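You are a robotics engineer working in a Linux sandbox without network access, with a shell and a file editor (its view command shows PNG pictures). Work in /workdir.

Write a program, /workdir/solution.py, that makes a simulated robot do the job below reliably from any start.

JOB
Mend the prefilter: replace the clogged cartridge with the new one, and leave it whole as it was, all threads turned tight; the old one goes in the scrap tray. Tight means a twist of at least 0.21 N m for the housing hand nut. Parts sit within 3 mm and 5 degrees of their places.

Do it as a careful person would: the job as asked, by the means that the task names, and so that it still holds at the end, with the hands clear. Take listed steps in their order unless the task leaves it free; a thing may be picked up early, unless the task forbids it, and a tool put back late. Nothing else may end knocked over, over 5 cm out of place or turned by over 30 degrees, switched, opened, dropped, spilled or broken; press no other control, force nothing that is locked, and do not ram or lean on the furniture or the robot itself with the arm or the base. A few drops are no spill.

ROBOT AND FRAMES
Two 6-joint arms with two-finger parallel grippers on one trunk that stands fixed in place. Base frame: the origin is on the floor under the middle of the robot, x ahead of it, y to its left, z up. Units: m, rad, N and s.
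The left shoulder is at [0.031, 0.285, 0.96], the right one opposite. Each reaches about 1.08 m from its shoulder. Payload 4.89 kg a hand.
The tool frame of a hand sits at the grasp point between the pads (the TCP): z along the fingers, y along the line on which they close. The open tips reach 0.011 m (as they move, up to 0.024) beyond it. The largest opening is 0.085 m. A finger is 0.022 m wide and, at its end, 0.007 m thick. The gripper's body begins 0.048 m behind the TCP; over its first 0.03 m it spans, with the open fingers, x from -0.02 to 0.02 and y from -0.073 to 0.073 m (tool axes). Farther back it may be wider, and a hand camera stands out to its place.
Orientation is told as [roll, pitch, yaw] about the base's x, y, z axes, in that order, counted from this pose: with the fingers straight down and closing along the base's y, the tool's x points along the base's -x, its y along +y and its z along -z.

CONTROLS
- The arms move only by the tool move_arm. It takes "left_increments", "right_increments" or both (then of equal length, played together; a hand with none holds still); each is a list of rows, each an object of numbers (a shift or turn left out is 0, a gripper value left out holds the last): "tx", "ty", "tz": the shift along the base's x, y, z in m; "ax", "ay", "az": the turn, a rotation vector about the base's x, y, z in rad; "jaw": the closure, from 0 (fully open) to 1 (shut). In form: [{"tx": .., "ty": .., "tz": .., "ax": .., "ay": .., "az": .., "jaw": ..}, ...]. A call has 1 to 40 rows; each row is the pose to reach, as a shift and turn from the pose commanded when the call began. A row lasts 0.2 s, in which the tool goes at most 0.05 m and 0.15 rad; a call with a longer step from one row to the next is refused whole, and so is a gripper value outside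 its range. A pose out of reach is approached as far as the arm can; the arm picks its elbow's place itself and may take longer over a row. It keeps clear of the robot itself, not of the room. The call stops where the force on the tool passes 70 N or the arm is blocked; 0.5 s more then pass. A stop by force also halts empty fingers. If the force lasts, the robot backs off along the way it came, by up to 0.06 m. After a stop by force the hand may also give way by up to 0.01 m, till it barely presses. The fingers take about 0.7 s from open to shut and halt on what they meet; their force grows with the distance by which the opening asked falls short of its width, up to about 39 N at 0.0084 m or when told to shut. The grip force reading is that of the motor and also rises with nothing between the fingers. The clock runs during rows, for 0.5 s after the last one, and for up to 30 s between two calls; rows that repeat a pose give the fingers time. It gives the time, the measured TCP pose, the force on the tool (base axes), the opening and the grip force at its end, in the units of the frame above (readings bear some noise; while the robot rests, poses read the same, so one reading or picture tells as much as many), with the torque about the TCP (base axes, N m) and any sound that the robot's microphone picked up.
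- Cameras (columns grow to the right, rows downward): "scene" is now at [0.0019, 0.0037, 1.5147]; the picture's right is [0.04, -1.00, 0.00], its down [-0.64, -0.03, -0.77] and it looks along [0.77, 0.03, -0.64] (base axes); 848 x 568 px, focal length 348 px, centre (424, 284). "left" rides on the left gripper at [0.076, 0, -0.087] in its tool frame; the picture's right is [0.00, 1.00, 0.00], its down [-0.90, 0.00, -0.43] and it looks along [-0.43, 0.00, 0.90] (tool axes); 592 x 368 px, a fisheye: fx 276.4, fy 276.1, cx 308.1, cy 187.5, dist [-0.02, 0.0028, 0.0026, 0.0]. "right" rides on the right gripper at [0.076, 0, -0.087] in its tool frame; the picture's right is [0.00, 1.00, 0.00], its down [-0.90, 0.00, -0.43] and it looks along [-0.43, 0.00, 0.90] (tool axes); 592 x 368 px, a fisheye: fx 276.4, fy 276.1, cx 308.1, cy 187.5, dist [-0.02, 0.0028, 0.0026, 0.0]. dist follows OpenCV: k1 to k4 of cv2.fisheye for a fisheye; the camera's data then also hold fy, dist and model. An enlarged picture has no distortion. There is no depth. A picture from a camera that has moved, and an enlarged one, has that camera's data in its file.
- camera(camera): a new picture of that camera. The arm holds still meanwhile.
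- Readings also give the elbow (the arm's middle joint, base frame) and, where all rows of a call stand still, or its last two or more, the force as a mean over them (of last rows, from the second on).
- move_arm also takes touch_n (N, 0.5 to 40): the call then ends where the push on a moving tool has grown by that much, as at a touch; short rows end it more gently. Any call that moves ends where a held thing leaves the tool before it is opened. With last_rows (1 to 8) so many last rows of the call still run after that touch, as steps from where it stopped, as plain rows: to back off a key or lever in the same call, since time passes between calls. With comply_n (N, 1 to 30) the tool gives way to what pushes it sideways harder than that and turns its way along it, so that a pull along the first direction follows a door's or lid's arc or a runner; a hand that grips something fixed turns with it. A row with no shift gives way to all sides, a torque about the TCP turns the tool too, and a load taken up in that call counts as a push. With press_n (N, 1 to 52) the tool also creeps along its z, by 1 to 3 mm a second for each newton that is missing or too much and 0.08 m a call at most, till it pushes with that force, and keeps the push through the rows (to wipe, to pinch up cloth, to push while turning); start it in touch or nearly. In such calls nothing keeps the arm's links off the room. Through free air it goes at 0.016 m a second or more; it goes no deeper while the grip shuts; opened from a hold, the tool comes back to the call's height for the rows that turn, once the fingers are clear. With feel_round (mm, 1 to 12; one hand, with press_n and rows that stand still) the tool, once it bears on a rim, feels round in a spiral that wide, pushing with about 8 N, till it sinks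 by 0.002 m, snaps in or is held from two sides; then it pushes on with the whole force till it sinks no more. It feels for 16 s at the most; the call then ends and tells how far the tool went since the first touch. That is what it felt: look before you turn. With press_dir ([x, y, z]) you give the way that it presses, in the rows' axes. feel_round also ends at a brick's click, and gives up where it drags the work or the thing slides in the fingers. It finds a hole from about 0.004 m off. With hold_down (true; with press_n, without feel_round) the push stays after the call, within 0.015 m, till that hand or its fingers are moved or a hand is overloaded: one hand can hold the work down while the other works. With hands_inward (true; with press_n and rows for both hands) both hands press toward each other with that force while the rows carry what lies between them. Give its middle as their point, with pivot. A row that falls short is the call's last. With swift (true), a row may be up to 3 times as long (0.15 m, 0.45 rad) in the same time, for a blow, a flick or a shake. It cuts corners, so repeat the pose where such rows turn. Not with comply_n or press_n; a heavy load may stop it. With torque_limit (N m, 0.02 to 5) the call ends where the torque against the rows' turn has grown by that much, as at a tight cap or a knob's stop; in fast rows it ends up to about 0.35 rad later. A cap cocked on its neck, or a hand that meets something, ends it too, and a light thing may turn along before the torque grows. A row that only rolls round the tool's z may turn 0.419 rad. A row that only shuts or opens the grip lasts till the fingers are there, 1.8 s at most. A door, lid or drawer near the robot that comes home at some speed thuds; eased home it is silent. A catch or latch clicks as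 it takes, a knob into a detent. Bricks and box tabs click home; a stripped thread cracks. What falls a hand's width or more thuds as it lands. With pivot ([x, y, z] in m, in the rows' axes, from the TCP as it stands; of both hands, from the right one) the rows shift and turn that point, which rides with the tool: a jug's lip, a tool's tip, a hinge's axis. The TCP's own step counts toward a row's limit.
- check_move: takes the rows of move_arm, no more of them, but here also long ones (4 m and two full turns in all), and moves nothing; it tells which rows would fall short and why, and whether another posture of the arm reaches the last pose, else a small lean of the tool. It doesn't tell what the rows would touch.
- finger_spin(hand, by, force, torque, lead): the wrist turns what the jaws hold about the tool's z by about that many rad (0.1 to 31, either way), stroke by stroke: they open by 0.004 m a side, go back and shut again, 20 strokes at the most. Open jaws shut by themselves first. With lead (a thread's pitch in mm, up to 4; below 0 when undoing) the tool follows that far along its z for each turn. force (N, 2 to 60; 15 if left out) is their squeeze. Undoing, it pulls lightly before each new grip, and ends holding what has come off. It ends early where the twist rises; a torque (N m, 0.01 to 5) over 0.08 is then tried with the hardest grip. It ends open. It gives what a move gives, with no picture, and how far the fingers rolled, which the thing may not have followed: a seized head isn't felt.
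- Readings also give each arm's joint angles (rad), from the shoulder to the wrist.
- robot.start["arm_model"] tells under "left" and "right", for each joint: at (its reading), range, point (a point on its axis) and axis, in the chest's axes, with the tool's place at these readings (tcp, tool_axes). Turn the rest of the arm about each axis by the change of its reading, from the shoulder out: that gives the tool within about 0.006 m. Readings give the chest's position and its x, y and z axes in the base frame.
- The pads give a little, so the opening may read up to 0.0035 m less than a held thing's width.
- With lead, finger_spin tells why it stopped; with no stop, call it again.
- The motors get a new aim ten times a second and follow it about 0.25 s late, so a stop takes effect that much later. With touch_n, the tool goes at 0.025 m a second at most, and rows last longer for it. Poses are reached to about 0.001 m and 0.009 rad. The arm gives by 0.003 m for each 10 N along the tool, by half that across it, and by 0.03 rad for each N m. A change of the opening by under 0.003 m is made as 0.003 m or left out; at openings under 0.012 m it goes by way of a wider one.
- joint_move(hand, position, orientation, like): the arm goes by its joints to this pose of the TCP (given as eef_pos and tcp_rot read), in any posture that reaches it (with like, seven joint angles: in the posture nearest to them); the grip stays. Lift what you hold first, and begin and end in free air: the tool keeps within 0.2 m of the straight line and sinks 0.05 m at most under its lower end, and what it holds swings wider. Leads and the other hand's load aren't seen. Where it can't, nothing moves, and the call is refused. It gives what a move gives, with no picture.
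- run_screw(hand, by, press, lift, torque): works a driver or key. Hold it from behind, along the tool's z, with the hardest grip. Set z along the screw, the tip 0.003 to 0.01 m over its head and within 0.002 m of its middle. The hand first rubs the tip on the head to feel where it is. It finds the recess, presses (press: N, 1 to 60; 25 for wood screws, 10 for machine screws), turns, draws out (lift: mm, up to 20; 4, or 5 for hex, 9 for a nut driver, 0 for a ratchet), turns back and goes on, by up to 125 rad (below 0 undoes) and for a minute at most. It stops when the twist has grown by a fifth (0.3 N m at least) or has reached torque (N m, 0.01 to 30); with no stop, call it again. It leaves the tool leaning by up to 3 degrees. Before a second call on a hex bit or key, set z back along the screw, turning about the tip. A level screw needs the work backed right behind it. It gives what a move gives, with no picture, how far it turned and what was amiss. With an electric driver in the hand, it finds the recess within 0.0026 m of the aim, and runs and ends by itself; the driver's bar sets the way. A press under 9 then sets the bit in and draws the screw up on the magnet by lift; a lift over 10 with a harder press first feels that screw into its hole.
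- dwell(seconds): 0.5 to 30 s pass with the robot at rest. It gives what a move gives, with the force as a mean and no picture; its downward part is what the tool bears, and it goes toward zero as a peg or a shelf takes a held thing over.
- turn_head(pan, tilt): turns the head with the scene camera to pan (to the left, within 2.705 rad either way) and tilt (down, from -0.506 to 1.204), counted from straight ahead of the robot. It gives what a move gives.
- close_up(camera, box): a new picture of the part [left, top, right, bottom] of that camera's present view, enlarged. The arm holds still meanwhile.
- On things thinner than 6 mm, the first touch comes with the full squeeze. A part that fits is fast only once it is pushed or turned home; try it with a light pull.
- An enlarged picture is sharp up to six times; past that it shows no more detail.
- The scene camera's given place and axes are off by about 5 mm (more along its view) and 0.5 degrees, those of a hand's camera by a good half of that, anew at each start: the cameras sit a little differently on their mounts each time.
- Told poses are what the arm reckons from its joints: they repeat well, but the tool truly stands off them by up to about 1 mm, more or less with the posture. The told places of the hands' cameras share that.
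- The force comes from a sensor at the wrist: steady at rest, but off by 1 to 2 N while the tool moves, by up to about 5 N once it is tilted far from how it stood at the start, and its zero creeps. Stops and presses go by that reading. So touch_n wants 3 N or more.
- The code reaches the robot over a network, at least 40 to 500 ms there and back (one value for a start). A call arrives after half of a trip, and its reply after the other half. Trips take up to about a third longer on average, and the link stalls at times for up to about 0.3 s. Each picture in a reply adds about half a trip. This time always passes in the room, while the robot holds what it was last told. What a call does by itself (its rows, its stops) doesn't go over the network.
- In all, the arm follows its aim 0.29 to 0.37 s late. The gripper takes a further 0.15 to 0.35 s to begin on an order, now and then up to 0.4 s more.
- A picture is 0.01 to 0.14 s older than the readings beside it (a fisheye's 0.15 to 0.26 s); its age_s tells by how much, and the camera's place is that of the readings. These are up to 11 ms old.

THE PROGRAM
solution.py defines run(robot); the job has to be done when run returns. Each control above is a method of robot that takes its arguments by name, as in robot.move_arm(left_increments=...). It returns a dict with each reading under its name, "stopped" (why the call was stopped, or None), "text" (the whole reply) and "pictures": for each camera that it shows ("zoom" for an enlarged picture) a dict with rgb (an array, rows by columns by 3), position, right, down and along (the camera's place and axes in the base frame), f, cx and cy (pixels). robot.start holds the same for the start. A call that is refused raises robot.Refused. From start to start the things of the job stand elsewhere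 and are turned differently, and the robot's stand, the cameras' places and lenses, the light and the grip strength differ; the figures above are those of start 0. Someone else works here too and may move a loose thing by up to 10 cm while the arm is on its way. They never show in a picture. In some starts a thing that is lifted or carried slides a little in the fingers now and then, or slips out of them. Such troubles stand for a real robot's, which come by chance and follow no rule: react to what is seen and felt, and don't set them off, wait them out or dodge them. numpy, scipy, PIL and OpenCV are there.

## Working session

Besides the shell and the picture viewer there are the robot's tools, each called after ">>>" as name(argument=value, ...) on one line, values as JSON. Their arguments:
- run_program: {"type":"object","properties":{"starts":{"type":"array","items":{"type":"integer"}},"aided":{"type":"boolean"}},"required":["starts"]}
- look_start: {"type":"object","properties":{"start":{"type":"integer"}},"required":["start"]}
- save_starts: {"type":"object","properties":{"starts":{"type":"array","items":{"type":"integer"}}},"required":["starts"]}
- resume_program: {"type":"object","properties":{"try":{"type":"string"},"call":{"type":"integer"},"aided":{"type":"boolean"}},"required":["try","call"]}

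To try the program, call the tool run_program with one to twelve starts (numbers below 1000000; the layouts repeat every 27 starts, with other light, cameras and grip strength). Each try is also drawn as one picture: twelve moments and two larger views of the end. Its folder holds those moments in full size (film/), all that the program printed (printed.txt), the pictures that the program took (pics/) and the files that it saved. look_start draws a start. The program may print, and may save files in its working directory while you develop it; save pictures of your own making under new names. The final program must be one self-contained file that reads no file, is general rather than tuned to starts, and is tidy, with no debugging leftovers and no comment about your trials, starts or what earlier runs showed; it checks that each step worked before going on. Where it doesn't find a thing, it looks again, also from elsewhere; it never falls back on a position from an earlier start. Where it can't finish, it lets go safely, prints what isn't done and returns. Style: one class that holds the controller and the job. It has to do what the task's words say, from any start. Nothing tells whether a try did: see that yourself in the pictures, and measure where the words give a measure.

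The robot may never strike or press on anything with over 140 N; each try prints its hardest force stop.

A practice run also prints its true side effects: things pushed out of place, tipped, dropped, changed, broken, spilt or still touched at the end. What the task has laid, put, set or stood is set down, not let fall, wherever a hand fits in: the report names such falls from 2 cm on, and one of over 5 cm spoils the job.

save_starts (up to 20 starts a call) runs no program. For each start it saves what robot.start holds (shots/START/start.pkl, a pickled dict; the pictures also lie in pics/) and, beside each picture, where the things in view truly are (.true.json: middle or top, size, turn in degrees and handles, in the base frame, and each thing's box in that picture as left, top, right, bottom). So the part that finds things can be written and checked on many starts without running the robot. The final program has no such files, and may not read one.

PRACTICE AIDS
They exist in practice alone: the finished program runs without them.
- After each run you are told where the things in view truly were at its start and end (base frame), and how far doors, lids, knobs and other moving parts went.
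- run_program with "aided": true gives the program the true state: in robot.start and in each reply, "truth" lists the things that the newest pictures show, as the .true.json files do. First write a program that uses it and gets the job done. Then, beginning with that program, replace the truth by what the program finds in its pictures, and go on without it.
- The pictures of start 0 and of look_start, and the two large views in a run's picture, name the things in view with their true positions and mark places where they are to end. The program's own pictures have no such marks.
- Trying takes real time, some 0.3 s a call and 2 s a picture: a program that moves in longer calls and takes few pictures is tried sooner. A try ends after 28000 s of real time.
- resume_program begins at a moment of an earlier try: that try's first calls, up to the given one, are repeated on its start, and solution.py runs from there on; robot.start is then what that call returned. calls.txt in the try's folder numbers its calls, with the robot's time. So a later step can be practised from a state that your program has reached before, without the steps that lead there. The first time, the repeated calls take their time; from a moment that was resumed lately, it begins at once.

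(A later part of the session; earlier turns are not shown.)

>>> run_program(starts=[0,5,3], aided=true)

```text
start 0: the program ran to its end; ended at 737 s after 285 calls; force stops 0; side effects: none; picture: runs/012_start0/film.png
truly, at the start (base frame, m): new cartridge middle [0.877, -0.168, 0.772], turned 56.0 degrees; filter housing middle [0.85, -0.01, 0.813], turned -90.0 degrees; housing hand nut middle [0.85, -0.01, 0.861], turned -90.0 degrees; scrap tray inside top [0.829, 0.178, 0.744], turned -6.0 degrees; scrap tray middle [0.829, 0.178, 0.755], turned -96.0 degrees
truly, at the end (base frame, m): new cartridge middle [0.849, -0.01, 0.806], turned 66.0 degrees; filter housing middle [0.849, -0.01, 0.813], turned -91.0 degrees; housing hand nut middle [0.85, -0.01, 0.861], turned 101.0 degrees; clogged cartridge middle [0.838, 0.182, 0.776], turned -77.0 degrees; scrap tray inside top [0.829, 0.178, 0.744], turned -6.0 degrees
 F[0.3,-0.6,0.0] Tz0.01 w0.0496
#272  approach>inspect>look close_up {'camera': 'right','box': [223,155,397,314]}
     match hand nut [0.851, -0.0095, 0.8729] [0.0, 0.0, 1.0] score 0.94 err [1.0, 0.5, 1.9]
     fit hand nut [0.8498, -0.0105, 0.871] axis [0.0, 0.0] sup 0.71 moved [-1.2, -1.1, -1.9] ERR [-0.2, -0.5, 0.0] tilt 0
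#273 689.0 put_on>approach>go R p[0.8492,-0.0103,0.8794] r[-0.002,0.002,0.477] F[0.4,-1.0,-0.5] Tz-0.01 w0.05
#274 690.3 put_on>approach>go R p[0.8503,-0.0106,0.8785] r[0.005,-0.002,0.477] F[0.2,-0.6,-0.6] Tz-0.02 w0.0496
#275 693.1 regrip>roll_to>sweep R p[0.8505,-0.0106,0.8781] r[0.005,-0.007,3.026] F[0.5,-0.6,-0.8] Tz-0.02 w0.0447
#276 694.5 screw_down>regrip>go R p[0.8496,-0.0107,0.8795] r[-0.005,0.002,3.026] F[0.1,-0.8,-0.6] Tz-0.02 w0.0447
#277 696.0 screw_down>regrip>set_jaws R p[0.8496,-0.0105,0.8795] r[-0.005,0.002,3.021] F[0.5,-0.2,-1.0] Tz-0.17 w0.03
#278 697.0 put_on>screw_down>sweep R p[0.8496,-0.0105,0.8794] r[-0.003,0.002,2.945] F[1.1,-0.1,-1.0] Tz-0.67 w0.0296 STOP stopped in row 2 (right hand): the torque grew by the amount asked; the commanded pose is 
#279 699.1 screw_down>roll_to>sweep R p[0.8498,-0.0106,0.8795] r[-0.004,0.002,1.848] F[-0.2,-1.1,-1.0] Tz-0.01 w0.0443
#280 716.0 put_on>screw_down>tighten R p[0.8501,-0.0103,0.8794] r[0.002,-0.002,1.372] F[0.1,-0.7,-0.3] Tz-0.01 w0.0477 STOP the twist at the wrist rose to the torque asked for ['fingers rolled: 0.908','strokes: 2','stopped: the twist at the wrist rose to the torque asked for']
#281 729.5 put_on>screw_down>tighten R p[0.8501,-0.0103,0.8795] r[0.002,-0.002,1.358] F[0.1,-0.7,-0.9] Tz-0.01 w0.0443 STOP the twist at the wrist rose to the torque asked for ['fingers rolled: 0.0','strokes: 2','stopped: the twist at the wrist rose to the torque asked for']
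#282 731.0 put_on>rise>go R p[0.8498,-0.0104,0.9078] r[0.002,-0.002,1.358] F[0.0,-0.8,-0.9] Tz-0.02 w0.0443
#283  put_on>inspect>look close_up {'camera': 'right','box': [229,140,369,275]}
     match hand nut [0.848, -0.0135, 0.874] [0.0, 0.0, 1.0] score 0.86 err [-2.0, -3.5, 3.0]
     fit hand nut [0.8496, -0.0125, 0.8754] axis [0.0, 0.0] sup 0.55 moved [1.6, 1.0, 1.4] ERR [-0.4, -2.5, 4.4] tilt 0
Could not yet screw the hand nut tight: the check afterwards failed
Not done: screw the hand nut tight
#284 732.6 travel>rise>go R p[0.8497,-0.0103,0.9235] r[0.002,-0.002,1.358] F[0.2,-0.8,-1.2] Tz-0.02 w0.0443
#285 737.0 rest>travel>go R p[0.5102,-0.3898,1.1195] r[-0.002,0.003,0.0] F[0.3,-0.6,-1.0] Tz-0.02 w0.0443

start 5: the program ran to its end; ended at 435 s after 212 calls; force stops 0; side effects: none; picture: runs/012_start5/film.png
truly, at the start (base frame, m): new cartridge middle [0.759, 0.202, 0.772], turned 114.0 degrees; filter housing middle [0.85, 0.09, 0.813], turned -90.0 degrees; housing hand nut middle [0.85, 0.09, 0.861], turned -90.0 degrees; scrap tray inside top [0.812, 0.357, 0.744], turned -29.0 degrees; scrap tray middle [0.812, 0.357, 0.755], turned -119.0 degrees
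truly, at the end (base frame, m): new cartridge middle [0.85, 0.09, 0.806], turned 121.0 degrees; filter housing middle [0.785, -0.135, 0.779], turned -104.0 degrees; housing hand nut middle [0.751, 0.09, 0.749], turned 132.0 degrees; clogged cartridge middle [0.824, 0.355, 0.776], turned -81.0 degrees; scrap tray inside top [0.812, 0.357, 0.744], turned -29.0 degrees
, 0.0, 1.0] score 0.76 err [6.4, -2.9, -10.4]
     fit new cartridge [0.85, 0.0901, 0.8293] axis [0.0, 0.0] sup 0.59 moved [-6.4, 3.0, 1.7] ERR [-0.0, 0.1, -8.7] tilt 0
#199 403.3 pick>approach>go L p[0.8499,0.0902,0.8196] r[-0.002,-0.377,-0.393] F[-0.3,0.0,0.3] Tz0.06 w0.0604
#200 405.3 put_on>pick>set_jaws L p[0.8499,0.0903,0.8196] r[-0.002,-0.379,-0.393] F[0.0,0.0,0.5] Tz0.07 w0.0413
#201 407.4 pick>rise>go L p[0.8501,0.0903,0.9384] r[-0.002,-0.379,-0.393] F[0.2,0.0,-0.9] Tz0.04 w0.0413
#202 408.8 carry>travel>go L p[0.8502,0.0903,0.9382] r[-0.002,-0.377,-0.393] F[0.1,-0.3,-0.9] Tz0.06 w0.0413
#203  carry>inspect_hold>look close_up {'camera': 'left','box': [158,75,415,329]}
     match new cartridge [0.8467, 0.0918, 0.959] [0.05, -0.02, 1.0] score 0.80 err [-3.3, 1.8, 2.0]
     fit new cartridge [0.852, 0.0896, 0.9562] axis [0.036, -0.015] sup 0.49 moved [5.3, -2.1, -2.8] ERR [2.0, -0.4, -0.8] tilt 0
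#204 410.3 slide_on>carry>go L p[0.8491,0.0904,0.9292] r[0.005,-0.419,-0.398] F[-0.3,-0.1,-0.6] Tz0.07 w0.0413
#205 414.7 put_on>slide_on>feel_to L p[0.8499,0.0904,0.8466] r[0.005,-0.419,-0.398] F[1.3,-0.7,-1.5] Tz0.04 w0.0413 STOP stopped in row 5 (left hand): the force on the tool changed by as much as was asked; the c
#206 424.0 put_on>slide_on L p[0.8504,0.0895,0.8195] r[0.004,-0.394,-0.403] F[-0.4,0.4,0.9] Tz0.05 w0.0413 STOP stopped in row 3 (left hand): it sank and bears again,or is held from two sides; the comm ['the left tool went since the first touch: [0.0004,-0.0007,-0.0096]']
#207 425.1 put_on>slide_on>feel_to L p[0.8505,0.0896,0.8195] r[0.0,-0.396,-0.403] F[-1.2,-0.1,10.3] Tz-0.01 w0.0413
#208 427.5 slide_on>release>set_jaws L p[0.8505,0.0897,0.8195] r[0.0,-0.396,-0.403] F[-0.3,-0.3,0.0] Tz0.06 w0.0607
#209 429.4 put_on>rise>go L p[0.8507,0.0895,0.9017] r[0.0,-0.396,-0.403] F[-0.3,0.1,-0.4] Tz0.03 w0.0607
#210  put_on>inspect>look close_up {'camera': 'left','box': [217,37,383,216]}
     match new cartridge [0.8524, 0.0901, 0.8298] [0.0, 0.0, 1.0] score 0.85 err [2.4, 0.1, -8.2]
     fit new cartridge [0.8501, 0.0901, 0.831] axis [0.0, 0.0] sup 0.60 moved [-2.3, 0.1, 1.2] ERR [0.1, 0.1, -7.0] tilt 0
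Could not yet fit the new cartridge: the check afterwards failed
Not done: fit the new cartridge; put the housing back; screw the hand nut tight
#211 431.0 travel>rise>go L p[0.8505,0.0895,0.9228] r[0.0,-0.394,-0.403] F[0.2,-0.2,-0.5] Tz0.04 w0.0607
#212 435.1 rest>travel>go L p[0.51,0.3896,1.1194] r[0.001,0.002,0.002] F[0.1,-0.4,0.0] Tz0.01 w0.0607

start 3: the program ran to its end; ended at 480 s after 221 calls; force stops 0; side effects: none; picture: runs/012_start3/film.png
truly, at the start (base frame, m): new cartridge middle [0.747, -0.111, 0.772], turned -158.0 degrees; filter housing middle [0.85, -0.06, 0.813], turned -90.0 degrees; housing hand nut middle [0.85, -0.06, 0.861], turned -90.0 degrees; scrap tray inside top [0.853, 0.174, 0.744], turned 21.0 degrees
truly, at the end (base frame, m): new cartridge middle [0.85, -0.06, 0.806], turned 169.0 degrees; filter housing middle [0.737, -0.037, 0.779], turned -73.0 degrees; housing hand nut middle [0.765, -0.258, 0.75], turned 78.0 degrees; clogged cartridge middle [0.861, 0.172, 0.776], turned -80.0 degrees; scrap tray inside top [0.853, 0.174, 0.744], turned 21.0 degrees
0411
#209 444.4 carry>travel>go R p[0.85,-0.0597,0.9391] r[0.0,-0.377,0.426] F[-0.4,0.2,-2.2] Tz-0.02 w0.0411
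#210  carry>inspect_hold>look close_up {'camera': 'right','box': [194,75,453,331]}
     match new cartridge [0.8619, -0.0543, 0.9447] [0.23, 0.1, 0.97] score 0.88 err [11.9, 5.7, -7.3]
     fit new cartridge [0.8586, -0.0561, 0.9457] axis [0.166, 0.075] sup 0.48 moved [-3.3, -1.8, 1.0] ERR [8.6, 3.9, -6.3] tilt 0
#211 446.3 slide_on>carry>go R p[0.8426,-0.0637,0.9402] r[0.005,-0.559,0.422] F[-1.0,0.2,-2.1] Tz-0.05 w0.0411
#212 449.8 put_on>slide_on>feel_to R p[0.8437,-0.0627,0.8805] r[0.003,-0.562,0.424] F[1.8,0.7,-1.8] Tz-0.04 w0.0411 STOP stopped in row 4 (right hand): the force on the tool changed by as much as was asked; the 
#213 454.8 put_on>slide_on R p[0.8476,-0.0609,0.8603] r[0.005,-0.522,0.433] F[0.9,0.5,0.3] Tz-0.01 w0.0411 STOP stopped in row 3 (right hand): it sank and bears again,or is held from two sides; the com ['the right tool went since the first touch: [0.0027,0.0013,-0.0124]']
#214 455.9 put_on>slide_on>feel_to R p[0.8476,-0.0609,0.8603] r[0.005,-0.522,0.433] F[0.5,0.3,0.4] Tz-0.01 w0.0411 STOP stopped in row 1 (right hand): the force on the tool changed by as much as was asked; the 
#215 469.2 put_on>slide_on R p[0.8499,-0.0594,0.8242] r[0.0,-0.403,0.436] F[-0.8,0.0,-0.8] Tz-0.05 w0.0411 STOP stopped in row 3 (right hand): it sank and bears again,or is held from two sides; the com ['the right tool went since the first touch: [0.0023,0.0016,-0.036]']
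#216 470.4 put_on>slide_on>feel_to R p[0.8503,-0.0593,0.8242] r[0.0,-0.405,0.438] F[-2.0,-1.8,9.4] Tz-0.02 w0.0411
#217 472.4 slide_on>release>set_jaws R p[0.8502,-0.0593,0.8242] r[0.0,-0.405,0.436] F[-0.7,-0.3,-0.8] Tz0.0 w0.0609
#218 474.4 put_on>rise>go R p[0.8502,-0.0593,0.9028] r[0.0,-0.405,0.436] F[-0.5,0.3,-0.9] Tz-0.04 w0.0609
#219  put_on>inspect>look close_up {'camera': 'right','box': [227,36,395,216]}
     match new cartridge [0.8529, -0.0588, 0.8326] [0.0, 0.0, 1.0] score 0.74 err [2.9, 1.2, -5.4]
     fit new cartridge [0.8496, -0.0601, 0.8329] axis [0.0, 0.0] sup 0.65 moved [-3.4, -1.3, 0.3] ERR [-0.4, -0.1, -5.1] tilt 0
Could not yet fit the new cartridge: the check afterwards failed
Not done: fit the new cartridge; put the housing back; screw the hand nut tight
#220 476.0 travel>rise>go R p[0.8503,-0.0592,0.9238] r[0.0,-0.405,0.436] F[-0.2,0.3,-1.4] Tz-0.04 w0.0609
#221 480.2 rest>travel>go R p[0.5098,-0.3897,1.1197] r[0.0,0.001,0.002] F[0.4,0.9,-0.9] Tz0.0 w0.0609
```

```bash
cd /workdir && grep -v "regrip\|unscrew>sweep\|screw_down>sweep" runs/012_start0/printed.txt | cut -c1-190 | head -190
```

```text
#1 2.6 find_filter>rest>go L p[0.5098,0.3901,1.1198] r[-0.002,-0.002,-0.002] F[-0.6,0.0,0.4] Tz0.0 w0.0853
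#2 4.5 find_filter>rest>go R p[0.5102,-0.39,1.1202] r[0.002,0.002,0.0] F[0.4,0.3,-0.6] Tz-0.01 w0.0853
#3 5.7 find_filter turn_head {'pan': 0.0,'tilt': 0.75}
#4  find_filter>spot_filter>look camera {'camera': 'scene'}
     match housing [0.8349, -0.0137, 0.8652] [0.0, 0.0, 1.0] score 0.92 err [-15.1, -3.7, 13.2]
#5  find_filter>spot_filter>look close_up {'camera': 'scene','box': [403,218,454,283]}
     match housing [0.8666, -0.0163, 0.8408] [0.0, 0.0, 1.0] score 0.83 err [16.6, -6.3, -11.2]
     fit housing [0.8433, -0.0157, 0.8568] axis [0.0, 0.0] sup 0.71 moved [-23.2, 0.5, 16.0] ERR [-6.7, -5.7, 4.8] tilt 0
#6 7.7 find_filter>set_jaws R p[0.5103,-0.3899,1.1202] r[0.002,0.002,0.0] F[0.1,0.3,-0.5] Tz0.0 w0.0441
#7 11.7 find_filter>travel>go R p[0.7984,-0.0388,0.9757] r[-0.003,0.002,0.321] F[0.0,-0.7,-0.6] Tz0.0 w0.0441
#8  find_filter>look camera {'camera': 'right'}
     match housing [0.8433, -0.0137, 0.8588] [0.0, 0.0, 1.0] score 0.86 err [-6.7, -3.7, 6.8]
#9  find_filter>inspect>look close_up {'camera': 'right','box': [266,170,376,278]}
     match hand nut [0.8448, -0.0137, 0.8748] [0.0, 0.0, 1.0] score 0.91 err [-5.2, -3.7, 3.8]
     fit hand nut [0.8469, -0.0116, 0.8702] axis [0.0, 0.0] sup 0.70 moved [2.1, 2.1, -4.7] ERR [-3.1, -1.6, -0.8] tilt 0
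#10 13.9 find_filter>roll_to>sweep R p[0.7985,-0.0387,0.9759] r[-0.007,0.0,-1.251] F[0.1,-1.2,-0.2] Tz-0.01 w0.0441
#11 15.6 find_filter>go R p[0.8465,-0.0119,0.9072] r[-0.007,0.0,-1.25] F[0.3,0.2,0.1] Tz0.01 w0.0441
#12  find_filter>inspect>look close_up {'camera': 'right','box': [228,125,398,288]}
     match hand nut [0.8484, -0.0101, 0.8702] [0.0, 0.0, 1.0] score 0.99 err [-1.6, -0.1, -0.8]
     fit hand nut [0.849, -0.0075, 0.8706] axis [0.0, 0.0] sup 0.76 moved [0.6, 2.6, 0.5] ERR [-1.0, 2.5, -0.4] tilt 0
#13 18.4 find_filter>roll_to>sweep R p[0.8466,-0.012,0.9076] r[-0.002,-0.004,1.897] F[-0.1,-0.3,0.0] Tz-0.01 w0.0441
#14 19.8 find_filter>go R p[0.8474,-0.011,0.9091] r[-0.002,-0.003,1.895] F[0.2,-0.4,-0.1] Tz0.0 w0.0441
#15  find_filter>inspect>look close_up {'camera': 'right','box': [228,124,397,285]}
     match hand nut [0.8499, -0.0086, 0.8597] [0.0, 0.0, 1.0] score 0.81 err [-0.1, 1.4, -11.3]
     fit hand nut [0.8509, -0.0134, 0.8709] axis [0.0, 0.0] sup 0.51 moved [1.0, -4.7, 11.2] ERR [0.9, -3.4, -0.1] tilt 0
#16 21.4 find_filter>go R p[0.8494,-0.0107,0.8903] r[-0.002,-0.003,1.895] F[0.4,-0.4,-0.3] Tz0.01 w0.0441
#17 23.1 find_filter>feel_to R p[0.8502,-0.0108,0.8737] r[0.0,-0.003,1.895] F[0.5,-0.1,1.2] Tz0.0 w0.0441 STOP stopped in row 2 (right hand): the force on the tool changed by as much as was 
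#18 24.6 find_filter>go R p[0.8494,-0.0107,0.9086] r[-0.002,-0.003,1.895] F[0.1,-0.1,-0.7] Tz-0.02 w0.0441
     calibrate ('right', True) [0.01, -2.83, -1.24] base [0.85, -0.0105, 0.74]
     calibrate ('scene', False) [5.28, 1.0, -8.15] base [0.85, -0.0105, 0.74]
Done: find the filter
#19 26.0 travel>rise>go R p[0.8497,-0.0106,0.9231] r[-0.002,-0.003,1.895] F[-0.3,-0.1,-0.1] Tz-0.03 w0.0441
#20 31.0 rest>travel>go R p[0.5105,-0.3897,1.1199] r[0.0,0.005,-0.002] F[-0.3,0.4,-0.1] Tz0.0 w0.0441
#21  survey>overview>look close_up {'camera': 'scene','box': [247,234,607,339]}
     tray True [0.834, 0.18, 0.77] [0.143, 0.143] [0.829, 0.178, 0.755] pipes [0.01, 1.0, 0.0]
     match new cartridge [0.877, -0.1665, 0.804] [0.0, 0.0, 1.0] score 0.94 err [-0.0, 1.5, 0.0]
     match hand nut [0.85, -0.0105, 0.873] [0.0, 0.0, 1.0] score 0.84 err [-0.0, -0.5, 2.0]
#22 33.0 pick>approach>set_jaws R p[0.5105,-0.3898,1.12] r[0.0,0.003,-0.002] F[0.0,0.1,-0.4] Tz0.0 w0.05
#23 37.4 approach>travel>go R p[0.8495,-0.0105,0.9225] r[0.0,0.0,0.48] F[-0.2,-0.5,-0.3] Tz0.0 w0.05
#24 38.7 pick>approach>feel_to R p[0.85,-0.0106,0.9136] r[0.0,0.0,0.48] F[0.0,0.1,0.1] Tz0.0 w0.05
#25  approach>inspect>look close_up {'camera': 'right','box': [211,108,411,298]}
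     match hand nut [0.852, -0.0105, 0.871] [0.0, 0.0, 1.0] score 1.00 err [2.0, -0.5, 0.0]
     fit hand nut [0.8497, -0.0106, 0.871] axis [0.0, 0.0] sup 0.63 moved [-2.2, -0.1, 0.0] ERR [-0.3, -0.6, 0.0] tilt 0
#26 40.3 pick>approach>go R p[0.8502,-0.0105,0.9125] r[0.0,0.0,0.48] F[-0.3,-0.1,-0.3] Tz0.01 w0.05
#27 42.6 pick>approach>feel_to R p[0.85,-0.0105,0.8795] r[0.0,0.0,0.48] F[-0.1,-0.4,0.0] Tz0.01 w0.05
#28  approach>inspect>look close_up {'camera': 'right','box': [223,155,396,313]}
     match hand nut [0.848, -0.0105, 0.876] [0.0, 0.0, 1.0] score 0.95 err [-2.0, -0.5, 5.0]
     fit hand nut [0.8498, -0.0107, 0.8712] axis [0.0, 0.0] sup 0.66 moved [1.9, -0.2, -4.9] ERR [-0.2, -0.7, 0.2] tilt 0
#29 44.2 pick>approach>go R p[0.8501,-0.0105,0.8795] r[0.0,0.0,0.48] F[0.1,-0.2,0.2] Tz0.01 w0.05
#57 131.2 pick>unscrew>feel_to R p[0.8502,-0.01,0.9022] r[-0.002,0.002,3.026] F[0.0,-0.5,-1.6] Tz-0.02 w0.0313
#58 132.5 pick>rise>go R p[0.8501,-0.0103,0.9139] r[-0.002,0.002,3.026] F[0.0,-0.1,-0.9] Tz-0.03 w0.0313
#59 136.7 carry>travel>go R p[0.8504,-0.0101,0.9134] r[-0.007,0.0,1.52] F[0.1,-0.5,-0.4] Tz-0.01 w0.0313
#60 140.1 carry>travel>go R p[0.7616,-0.1423,0.9131] r[0.003,-0.007,0.372] F[0.0,-0.3,-0.9] Tz-0.01 w0.0313
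#61  carry>inspect_hold>look close_up {'camera': 'right','box': [217,146,409,320]}
     match hand nut [0.7659, -0.1406, 0.8961] [-0.28, -0.11, 0.95] score 0.45 err [3.9, 1.4, -8.9]
     fit hand nut [0.7623, -0.1422, 0.9048] axis [0.016, 0.003] sup 0.51 moved [-3.6, -1.6, 8.6] ERR [0.3, -0.2, -0.2] tilt 1
#62 141.7 set_down>carry>go R p[0.7616,-0.1423,0.913] r[0.0,-0.019,0.377] F[0.0,-0.2,-0.5] Tz0.0 w0.0313
#63 148.6 take_off>set_down>feel_to R p[0.7613,-0.1427,0.7675] r[0.0,-0.021,0.377] F[0.1,-0.2,0.6] Tz-0.01 w0.0313 STOP stopped in row 8 (right hand): the force on the tool changed by as muc
#64 150.1 set_down>release>set_jaws R p[0.7612,-0.1432,0.7674] r[0.0,-0.019,0.377] F[0.3,-0.4,-0.2] Tz0.0 w0.0496
#65 152.7 travel>rise>go R p[0.7608,-0.1432,0.9231] r[0.0,-0.019,0.377] F[-0.1,-0.7,-1.0] Tz-0.02 w0.0496
#66 156.2 rest>travel>go R p[0.5099,-0.3898,1.1205] r[-0.002,-0.003,0.004] F[0.2,-0.2,-1.0] Tz-0.01 w0.0496
#67  survey>overview>look close_up {'camera': 'scene','box': [247,234,607,339]}
     tray True [0.834, 0.18, 0.77] [0.142, 0.143] [0.829, 0.178, 0.755] pipes [0.0, 1.0, 0.0]
     match new cartridge [0.877, -0.1665, 0.804] [0.0, 0.0, 1.0] score 0.93 err [-0.0, 1.5, 0.0]
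     match hand nut [0.76, -0.1425, 0.759] [0.0, 0.0, 1.0] score 0.94 err [-2.0, 0.5, 0.0]
Done: undo the hand nut
#68  survey>overview>look close_up {'camera': 'scene','box': [247,234,607,339]}
     tray True [0.834, 0.18, 0.77] [0.142, 0.143] [0.829, 0.178, 0.755] pipes [0.0, 1.0, 0.0]
     match new cartridge [0.877, -0.1665, 0.804] [0.0, 0.0, 1.0] score 0.94 err [-0.0, 1.5, 0.0]
     match hand nut [0.76, -0.1425, 0.759] [0.0, 0.0, 1.0] score 0.94 err [-2.0, 0.5, 0.0]
     match housing [0.85, -0.0105, 0.854] [0.0, 0.0, 1.0] score 0.99 err [-0.0, -0.5, 2.0]
#69 158.6 pick>approach>set_jaws R p[0.51,-0.3897,1.1204] r[-0.002,-0.002,0.004] F[0.3,-0.1,-0.9] Tz0.0 w0.0756
#70 163.0 approach>travel>go R p[0.8497,-0.0105,0.9229] r[0.004,-0.375,0.471] F[-0.3,-1.1,0.3] Tz0.07 w0.0756
#71 164.6 pick>approach>feel_to R p[0.8501,-0.0105,0.9076] r[0.004,-0.375,0.471] F[0.1,-0.8,0.6] Tz0.09 w0.0756
#72  approach>inspect>look close_up {'camera': 'right','box': [190,9,446,259]}
     match housing [0.846, -0.0125, 0.858] [0.0, 0.0, 1.0] score 1.00 err [-4.0, -2.5, 6.0]
     fit housing [0.8487, -0.0111, 0.853] axis [0.0, 0.0] sup 0.86 moved [2.7, 1.3, -5.0] ERR [-1.3, -1.1, 1.0] tilt 0
     calibrate ('right', False) [-0.0, -3.07, -2.95] base [0.85, -0.0105, 0.74]
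#73 166.2 pick>approach>go R p[0.85,-0.0106,0.9076] r[0.0,-0.384,0.482] F[0.2,-0.9,1.1] Tz0.08 w0.0756
#74 169.9 pick>approach>feel_to R p[0.85,-0.0106,0.8402] r[0.0,-0.384,0.482] F[0.6,-1.1,1.2] Tz0.1 w0.0756
#75  approach>inspect>look close_up {'camera': 'right','box': [188,61,455,331]}
     match housing [0.851, -0.0105, 0.85] [0.0, 0.0, 1.0] score 0.93 err [1.0, -0.5, -2.0]
     fit housing [0.8496, -0.0105, 0.8517] axis [0.0, 0.0] sup 0.58 moved [-1.3, 0.0, 1.7] ERR [-0.4, -0.5, -0.3] tilt 0
     calibrate ('right', False) [0.15, -3.51, -2.94] base [0.85, -0.0105, 0.74]
#76 171.4 pick>approach>go R p[0.85,-0.0106,0.8402] r[0.0,-0.384,0.482] F[0.4,-1.0,0.8] Tz0.1 w0.0756
#77 173.7 take_off>pick>set_jaws R p[0.8501,-0.0106,0.8403] r[0.0,-0.384,0.482] F[0.6,-1.2,0.8] Tz0.11 w0.058
#78 175.9 pick>rise>go R p[0.8502,-0.0107,0.9506] r[0.0,-0.384,0.482] F[-0.7,-0.9,-0.1] Tz0.04 w0.058
#79 177.8 carry>travel>go R p[0.7381,-0.0343,0.9504] r[0.0,-0.379,0.511] F[0.6,-0.8,0.1] Tz0.08 w0.058
#80  carry>inspect_hold>look close_up {'camera': 'right','box': [169,40,480,338]}
     match housing [0.7327, -0.0371, 0.9613] [-0.08, -0.05, 1.0] score 0.90 err [-5.3, -3.1, -0.7]
     fit housing [0.7367, -0.0353, 0.9619] axis [-0.038, -0.021] sup 0.74 moved [4.0, 1.8, 0.7] ERR [-1.3, -1.3, -0.1] tilt 0
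#81 179.5 set_down>carry>go R p[0.7386,-0.0342,0.9501] r[0.002,-0.338,0.519] F[0.3,-1.2,0.6] Tz0.07 w0.058
#82 186.3 take_off>set_down>feel_to R p[0.7398,-0.0335,0.8075] r[0.002,-0.34,0.52] F[0.3,-0.2,1.8] Tz0.05 w0.058 STOP stopped in row 8 (right hand): the force on the tool changed by as much 
#83 187.6 set_down>release>set_jaws R p[0.7397,-0.0336,0.8074] r[0.002,-0.341,0.518] F[-0.1,-0.4,1.0] Tz0.05 w0.076
#84 189.8 travel>rise>go R p[0.7389,-0.0335,0.9233] r[0.002,-0.341,0.518] F[0.0,-0.9,0.5] Tz0.04 w0.076
#85 193.8 rest>travel>go R p[0.51,-0.3902,1.1195] r[0.002,0.004,0.003] F[0.5,-0.5,-0.8] Tz0.0 w0.076
#86  survey>overview>look close_up {'camera': 'scene','box': [247,234,607,339]}
     tray True [0.834, 0.179, 0.77] [0.143, 0.143] [0.829, 0.178, 0.755] pipes [0.03, -1.0, 0.0]
     match new cartridge [0.877, -0.1665, 0.804] [0.0, 0.0, 1.0] score 0.92 err [-0.0, 1.5, 0.0]
     match hand nut [0.76, -0.1425, 0.759] [0.0, 0.0, 1.0] score 0.92 err [-2.0, 0.5, 0.0]
     match housing [0.742, -0.0345, 0.818] [0.0, 0.0, 1.0] score 0.99 err [4.0, -0.5, 0.0]
Done: take the housing off
#87  survey>overview>look close_up {'camera': 'scene','box': [247,234,607,339]}
     tray True [0.834, 0.18, 0.77] [0.142, 0.143] [0.829, 0.178, 0.755] pipes [0.04, -1.0, 0.0]
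     match new cartridge [0.877, -0.1665, 0.804] [0.0, 0.0, 1.0] score 0.94 err [-0.0, 1.5, 0.0]
     match hand nut [0.76, -0.1425, 0.759] [0.0, 0.0, 1.0] score 0.93 err [-2.0, 0.5, 0.0]
     match housing [0.742, -0.0345, 0.818] [0.0, 0.0, 1.0] score 0.99 err [4.0, -0.5, 0.0]
     match clogged cartridge [0.85, -0.0105, 0.844] [0.0, 0.0, 1.0] score 0.58 err [-0.0, -0.5, 6.0]
#88 196.9 pick>approach>set_jaws R p[0.5101,-0.3899,1.1195] r[-0.007,0.004,0.004] F[0.7,-0.3,-0.5] Tz-0.01 w0.0609
#89 201.3 approach>travel>go R p[0.85,-0.0104,0.9231] r[0.005,-0.377,0.471] F[0.0,-1.1,0.8] Tz0.07 w0.0609
#90 202.8 pick>approach>feel_to R p[0.8499,-0.0105,0.9082] r[0.005,-0.377,0.471] F[0.0,-0.8,1.3] Tz0.07 w0.0609
#91  approach>inspect>look close_up {'camera': 'right','box': [208,23,420,238]}
     match clogged cartridge [0.848, -0.0105, 0.844] [0.0, 0.0, 1.0] score 0.66 err [-2.0, -0.5, 6.0]
     fit clogged cartridge [0.8483, -0.0116, 0.841] axis [0.0, 0.0] sup 0.73 moved [0.4, -1.2, -3.0] ERR [-1.7, -1.6, 3.0] tilt 0
#92 204.4 pick>approach>go R p[0.8498,-0.0106,0.9083] r[0.0,-0.384,0.482] F[-0.1,-0.1,0.8] Tz0.04 w0.0609
#93 208.5 pick>approach>feel_to R p[0.8504,-0.0103,0.8308] r[0.0,-0.384,0.482] F[-0.1,-0.9,1.6] Tz0.07 w0.0609
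#94  approach>inspect>look close_up {'camera': 'right','box': [205,90,427,325]}
     match clogged cartridge [0.851, -0.0105, 0.836] [0.0, 0.0, 1.0] score 0.66 err [1.0, -0.5, -2.0]
     fit clogged cartridge [0.8497, -0.0107, 0.8386] axis [0.0, 0.0] sup 0.66 moved [-1.3, -0.2, 2.6] ERR [-0.3, -0.7, 0.6] tilt 0
     calibrate ('right', False) [0.1, -3.27, -3.6] base [0.85, -0.0105, 0.74]
#95 210.1 pick>approach>go R p[0.8502,-0.0105,0.8278] r[0.0,-0.384,0.482] F[0.1,-0.4,1.3] Tz0.05 w0.0609
#96 212.3 scrap>pick>set_jaws R p[0.8501,-0.0105,0.8278] r[0.002,-0.382,0.481] F[0.3,-0.2,0.7] Tz0.05 w0.0428
#97 214.5 pick>rise>go R p[0.8501,-0.0104,0.9373] r[0.002,-0.382,0.481] F[0.6,-0.9,-0.4] Tz0.07 w0.0428
#98 216.8 carry>travel>go R p[0.8347,0.1793,0.9385] r[-0.005,-0.375,0.658] F[-0.2,-0.9,-0.5] Tz0.04 w0.0428
#99  carry>inspect_hold>look close_up {'camera': 'right','box': [177,66,447,334]}
     match clogged cartridge [0.8379, 0.182, 0.9503] [0.12, 0.1, 0.99] score 0.87 err [3.9, 2.0, 1.3]
     fit clogged cartridge [0.8392, 0.1828, 0.949] axis [0.106, 0.09] sup 0.60 moved [1.3, 0.8, -1.4] ERR [5.2, 2.8, -0.0] tilt 1
#100 218.7 set_down>carry>go R p[0.8307,0.1773,0.9367] r[0.004,-0.515,0.655] F[0.8,-1.3,-0.2] Tz0.13 w0.0428
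#101 225.2 scrap>set_down>feel_to R p[0.8314,0.1767,0.8001] r[0.004,-0.515,0.655] F[0.0,-0.3,1.9] Tz0.06 w0.0428 STOP stopped in row 8 (right hand): the force on the tool changed by as much 
#102 226.8 set_down>release>set_jaws R p[0.8314,0.1767,0.8001] r[0.004,-0.515,0.655] F[0.1,-0.7,1.0] Tz0.07 w0.0601
#103 229.0 travel>rise>go R p[0.8318,0.1766,0.9228] r[0.004,-0.515,0.655] F[0.1,-1.1,1.1] Tz0.1 w0.0601
#104 234.2 rest>travel>go R p[0.5093,-0.3893,1.1201] r[-0.002,-0.002,0.004] F[-0.2,0.4,-0.3] Tz0.0 w0.0601
#105  survey>overview>look close_up {'camera': 'scene','box': [247,234,607,339]}
     tray True [0.834, 0.18, 0.77] [0.142, 0.143] [0.829, 0.178, 0.755] pipes [0.0, -1.0, 0.0]
     match new cartridge [0.877, -0.1665, 0.804] [0.0, 0.0, 1.0] score 0.94 err [-0.0, 1.5, 0.0]
     match hand nut [0.76, -0.1425, 0.759] [0.0, 0.0, 1.0] score 0.93 err [-2.0, 0.5, 0.0]
     match housing [0.742, -0.0345, 0.818] [0.0, 0.0, 1.0] score 0.99 err [4.0, -0.5, 0.0]
     match clogged cartridge [0.844, 0.1815, 0.804] [0.0, 0.0, 1.0] score 0.60 err [6.0, -0.5, -4.0]
Done: put the clogged cartridge in the scrap tray
#106  survey>overview>look close_up {'camera': 'scene','box': [247,234,607,339]}
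     tray True [0.834, 0.18, 0.77] [0.142, 0.143] [0.829, 0.178, 0.755] pipes [0.0, -1.0, 0.0]
     match hand nut [0.76, -0.1425, 0.759] [0.0, 0.0, 1.0] score 0.93 err [-2.0, 0.5, 0.0]
     match housing [0.742, -0.0345, 0.818] [0.0, 0.0, 1.0] score 0.99 err [4.0, -0.5, 0.0]
     match clogged cartridge [0.844, 0.1815, 0.804] [0.0, 0.0, 1.0] score 0.59 err [6.0, -0.5, -4.0]
     match new cartridge [0.877, -0.1665, 0.804] [0.0, 0.0, 1.0] score 0.94 err [-0.0, 1.5, 0.0]
#107 236.8 pick>approach>set_jaws R p[0.5094,-0.3893,1.12] r[-0.002,-0.002,0.004] F[-0.1,0.3,-0.3] Tz-0.01 w0.0601
#108 240.7 approach>travel>go R p[0.8771,-0.1666,0.923] r[0.0,-0.379,0.298] F[-0.1,-1.7,0.9] Tz0.11 w0.0601
#109 244.8 pick>approach>feel_to R p[0.8774,-0.1662,0.8441] r[0.0,-0.379,0.298] F[-0.2,-0.8,0.9] Tz0.08 w0.0601
#110  approach>inspect>look close_up {'camera': 'right','box': [210,37,434,266]}
     match new cartridge [0.871, -0.1705, 0.812] [0.0, 0.0, 1.0] score 1.00 err [-6.0, -2.5, 8.0]
     fit new cartridge [0.876, -0.1685, 0.8051] axis [0.0, 0.0] sup 0.77 moved [5.1, 2.0, -6.9] ERR [-1.0, -0.5, 1.1] tilt 0
#111 246.6 pick>approach>go R p[0.8755,-0.1689,0.8443] r[0.0,-0.379,0.298] F[0.1,-0.8,0.8] Tz0.08 w0.0601
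#112 249.5 pick>approach>feel_to R p[0.8763,-0.1688,0.7952] r[0.0,-0.379,0.298] F[-0.3,-0.9,1.1] Tz0.09 w0.0601
#113  approach>inspect>look close_up {'camera': 'right','box': [218,98,428,323]}
     match new cartridge [0.877, -0.1695, 0.8021] [0.0, 0.0, 1.0] score 1.00 err [0.0, -1.5, -1.9]
     fit new cartridge [0.8766, -0.1685, 0.8043] axis [0.0, 0.0] sup 0.73 moved [-0.4, 1.0, 2.2] ERR [-0.4, -0.5, 0.3] tilt 0
#114 251.1 pick>approach>go R p[0.8762,-0.169,0.7943] r[0.0,-0.379,0.307] F[-0.3,-0.8,1.4] Tz0.08 w0.0601
#115 253.2 put_on>pick>set_jaws R p[0.8762,-0.1678,0.7943] r[0.001,-0.379,0.307] F[-0.4,-0.8,1.2] Tz0.08 w0.0416
#116 255.5 pick>rise>go R p[0.8766,-0.1684,0.9376] r[0.0,-0.379,0.307] F[-0.2,-0.6,0.0] Tz0.06 w0.0416
#117 257.7 carry>travel>go R p[0.8495,-0.0098,0.9376] r[0.003,-0.38,0.478] F[0.0,-1.5,-0.6] Tz0.09 w0.0416
#118  carry>inspect_hold>look close_up {'camera': 'right','box': [188,72,450,332]}
     match new cartridge [0.852, -0.0094, 0.9501] [0.09, 0.04, 1.0] score 0.80 err [2.0, -0.4, 2.1]
     fit new cartridge [0.8561, -0.0065, 0.9479] axis [0.131, 0.066] sup 0.52 moved [4.1, 2.9, -2.2] ERR [6.1, 2.5, -0.1] tilt 0
#119 259.5 slide_on>carry>go R p[0.8446,-0.0134,0.9378] r[0.0,-0.527,0.478] F[0.2,-1.5,0.1] Tz0.15 w0.0416
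#120 260.9 slide_on>carry>go R p[0.8447,-0.0124,0.9365] r[0.0,-0.525,0.478] F[-0.2,-1.2,0.0] Tz0.12 w0.0416
#121 264.9 put_on>slide_on>feel_to R p[0.8459,-0.0127,0.8647] r[0.0,-0.532,0.478] F[2.2,-0.7,1.9] Tz0.11 w0.0416 STOP stopped in row 5 (right hand): the force on the tool changed by as much 
#122 275.2 put_on>slide_on R p[0.8495,-0.0109,0.8281] r[0.0,-0.461,0.485] F[-0.2,-1.3,1.4] Tz0.08 w0.0412 STOP stopped in row 3 (right hand): it sank and bears again,or is held from two side
#123 276.4 put_on>slide_on>feel_to R p[0.8496,-0.0108,0.8281] r[0.0,-0.462,0.485] F[-0.5,-0.9,10.7] Tz0.07 w0.0412
#124 278.6 slide_on>release>set_jaws R p[0.8497,-0.0109,0.8281] r[0.0,-0.461,0.485] F[-0.1,-1.0,1.2] Tz0.08 w0.0609
#125 280.6 put_on>rise>go R p[0.8499,-0.0107,0.9019] r[0.0,-0.461,0.485] F[-0.6,-0.9,0.8] Tz0.05 w0.0609
#126  put_on>inspect>look close_up {'camera': 'right','box': [225,26,399,212]}
     match new cartridge [0.853, -0.0095, 0.837] [0.0, 0.0, 1.0] score 0.79 err [3.0, 0.5, -1.0]
     fit new cartridge [0.8488, -0.0114, 0.8399] axis [0.0, 0.0] sup 0.76 moved [-4.1, -2.0, 2.9] ERR [-1.2, -1.4, 1.9] tilt 0
Done: fit the new cartridge
#127 282.2 travel>rise>go R p[0.8499,-0.0108,0.9229] r[0.0,-0.461,0.485] F[-0.1,-1.2,0.8] Tz0.08 w0.0609
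#128 286.6 rest>travel>go R p[0.5098,-0.3896,1.1197] r[0.002,0.0,0.002] F[0.1,-0.1,-0.6] Tz-0.01 w0.0609
#129  survey>overview>look close_up {'camera': 'scene','box': [247,234,607,339]}
     tray True [0.834, 0.179, 0.77] [0.142, 0.143] [0.829, 0.178, 0.755] pipes [0.0, 1.0, 0.0]
     match hand nut [0.76, -0.1425, 0.759] [0.0, 0.0, 1.0] score 0.92 err [-2.0, 0.5, 0.0]
     match clogged cartridge [0.844, 0.1815, 0.804] [0.0, 0.0, 1.0] score 0.60 err [6.0, -0.5, -4.0]
     match housing [0.742, -0.0345, 0.818] [0.0, 0.0, 1.0] score 0.99 err [4.0, -0.5, 0.0]
#130 288.4 pick>approach>set_jaws R p[0.5099,-0.3896,1.1197] r[0.002,0.0,0.002] F[0.2,-0.2,-0.4] Tz-0.01 w0.0756
#131 292.4 approach>travel>go R p[0.7421,-0.0349,0.9228] r[-0.002,-0.379,0.51] F[0.0,-1.1,1.0] Tz0.1 w0.0756
#132 295.9 pick>approach>feel_to R p[0.7417,-0.0347,0.8587] r[-0.002,-0.379,0.51] F[0.2,-0.9,0.7] Tz0.07 w0.0756
#133  approach>inspect>look close_up {'camera': 'right','box': [183,11,455,276]}
     match housing [0.738, -0.0345, 0.818] [0.0, 0.0, 1.0] score 1.00 err [-0.0, -0.5, 0.0]
     fit housing [0.739, -0.034, 0.8176] axis [0.0, 0.0] sup 0.96 moved [1.0, 0.5, -0.4] ERR [1.0, 0.0, -0.4] tilt 0
#134 297.5 pick>approach>go R p[0.7391,-0.0339,0.8578] r[-0.002,-0.379,0.519] F[-0.1,-0.9,0.7] Tz0.07 w0.0756
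#135 300.6 pick>approach>feel_to R p[0.7394,-0.0341,0.805] r[-0.002,-0.379,0.519] F[0.1,-1.6,0.8] Tz0.12 w0.0756
#136  approach>inspect>look close_up {'camera': 'right','box': [185,60,455,333]}
```

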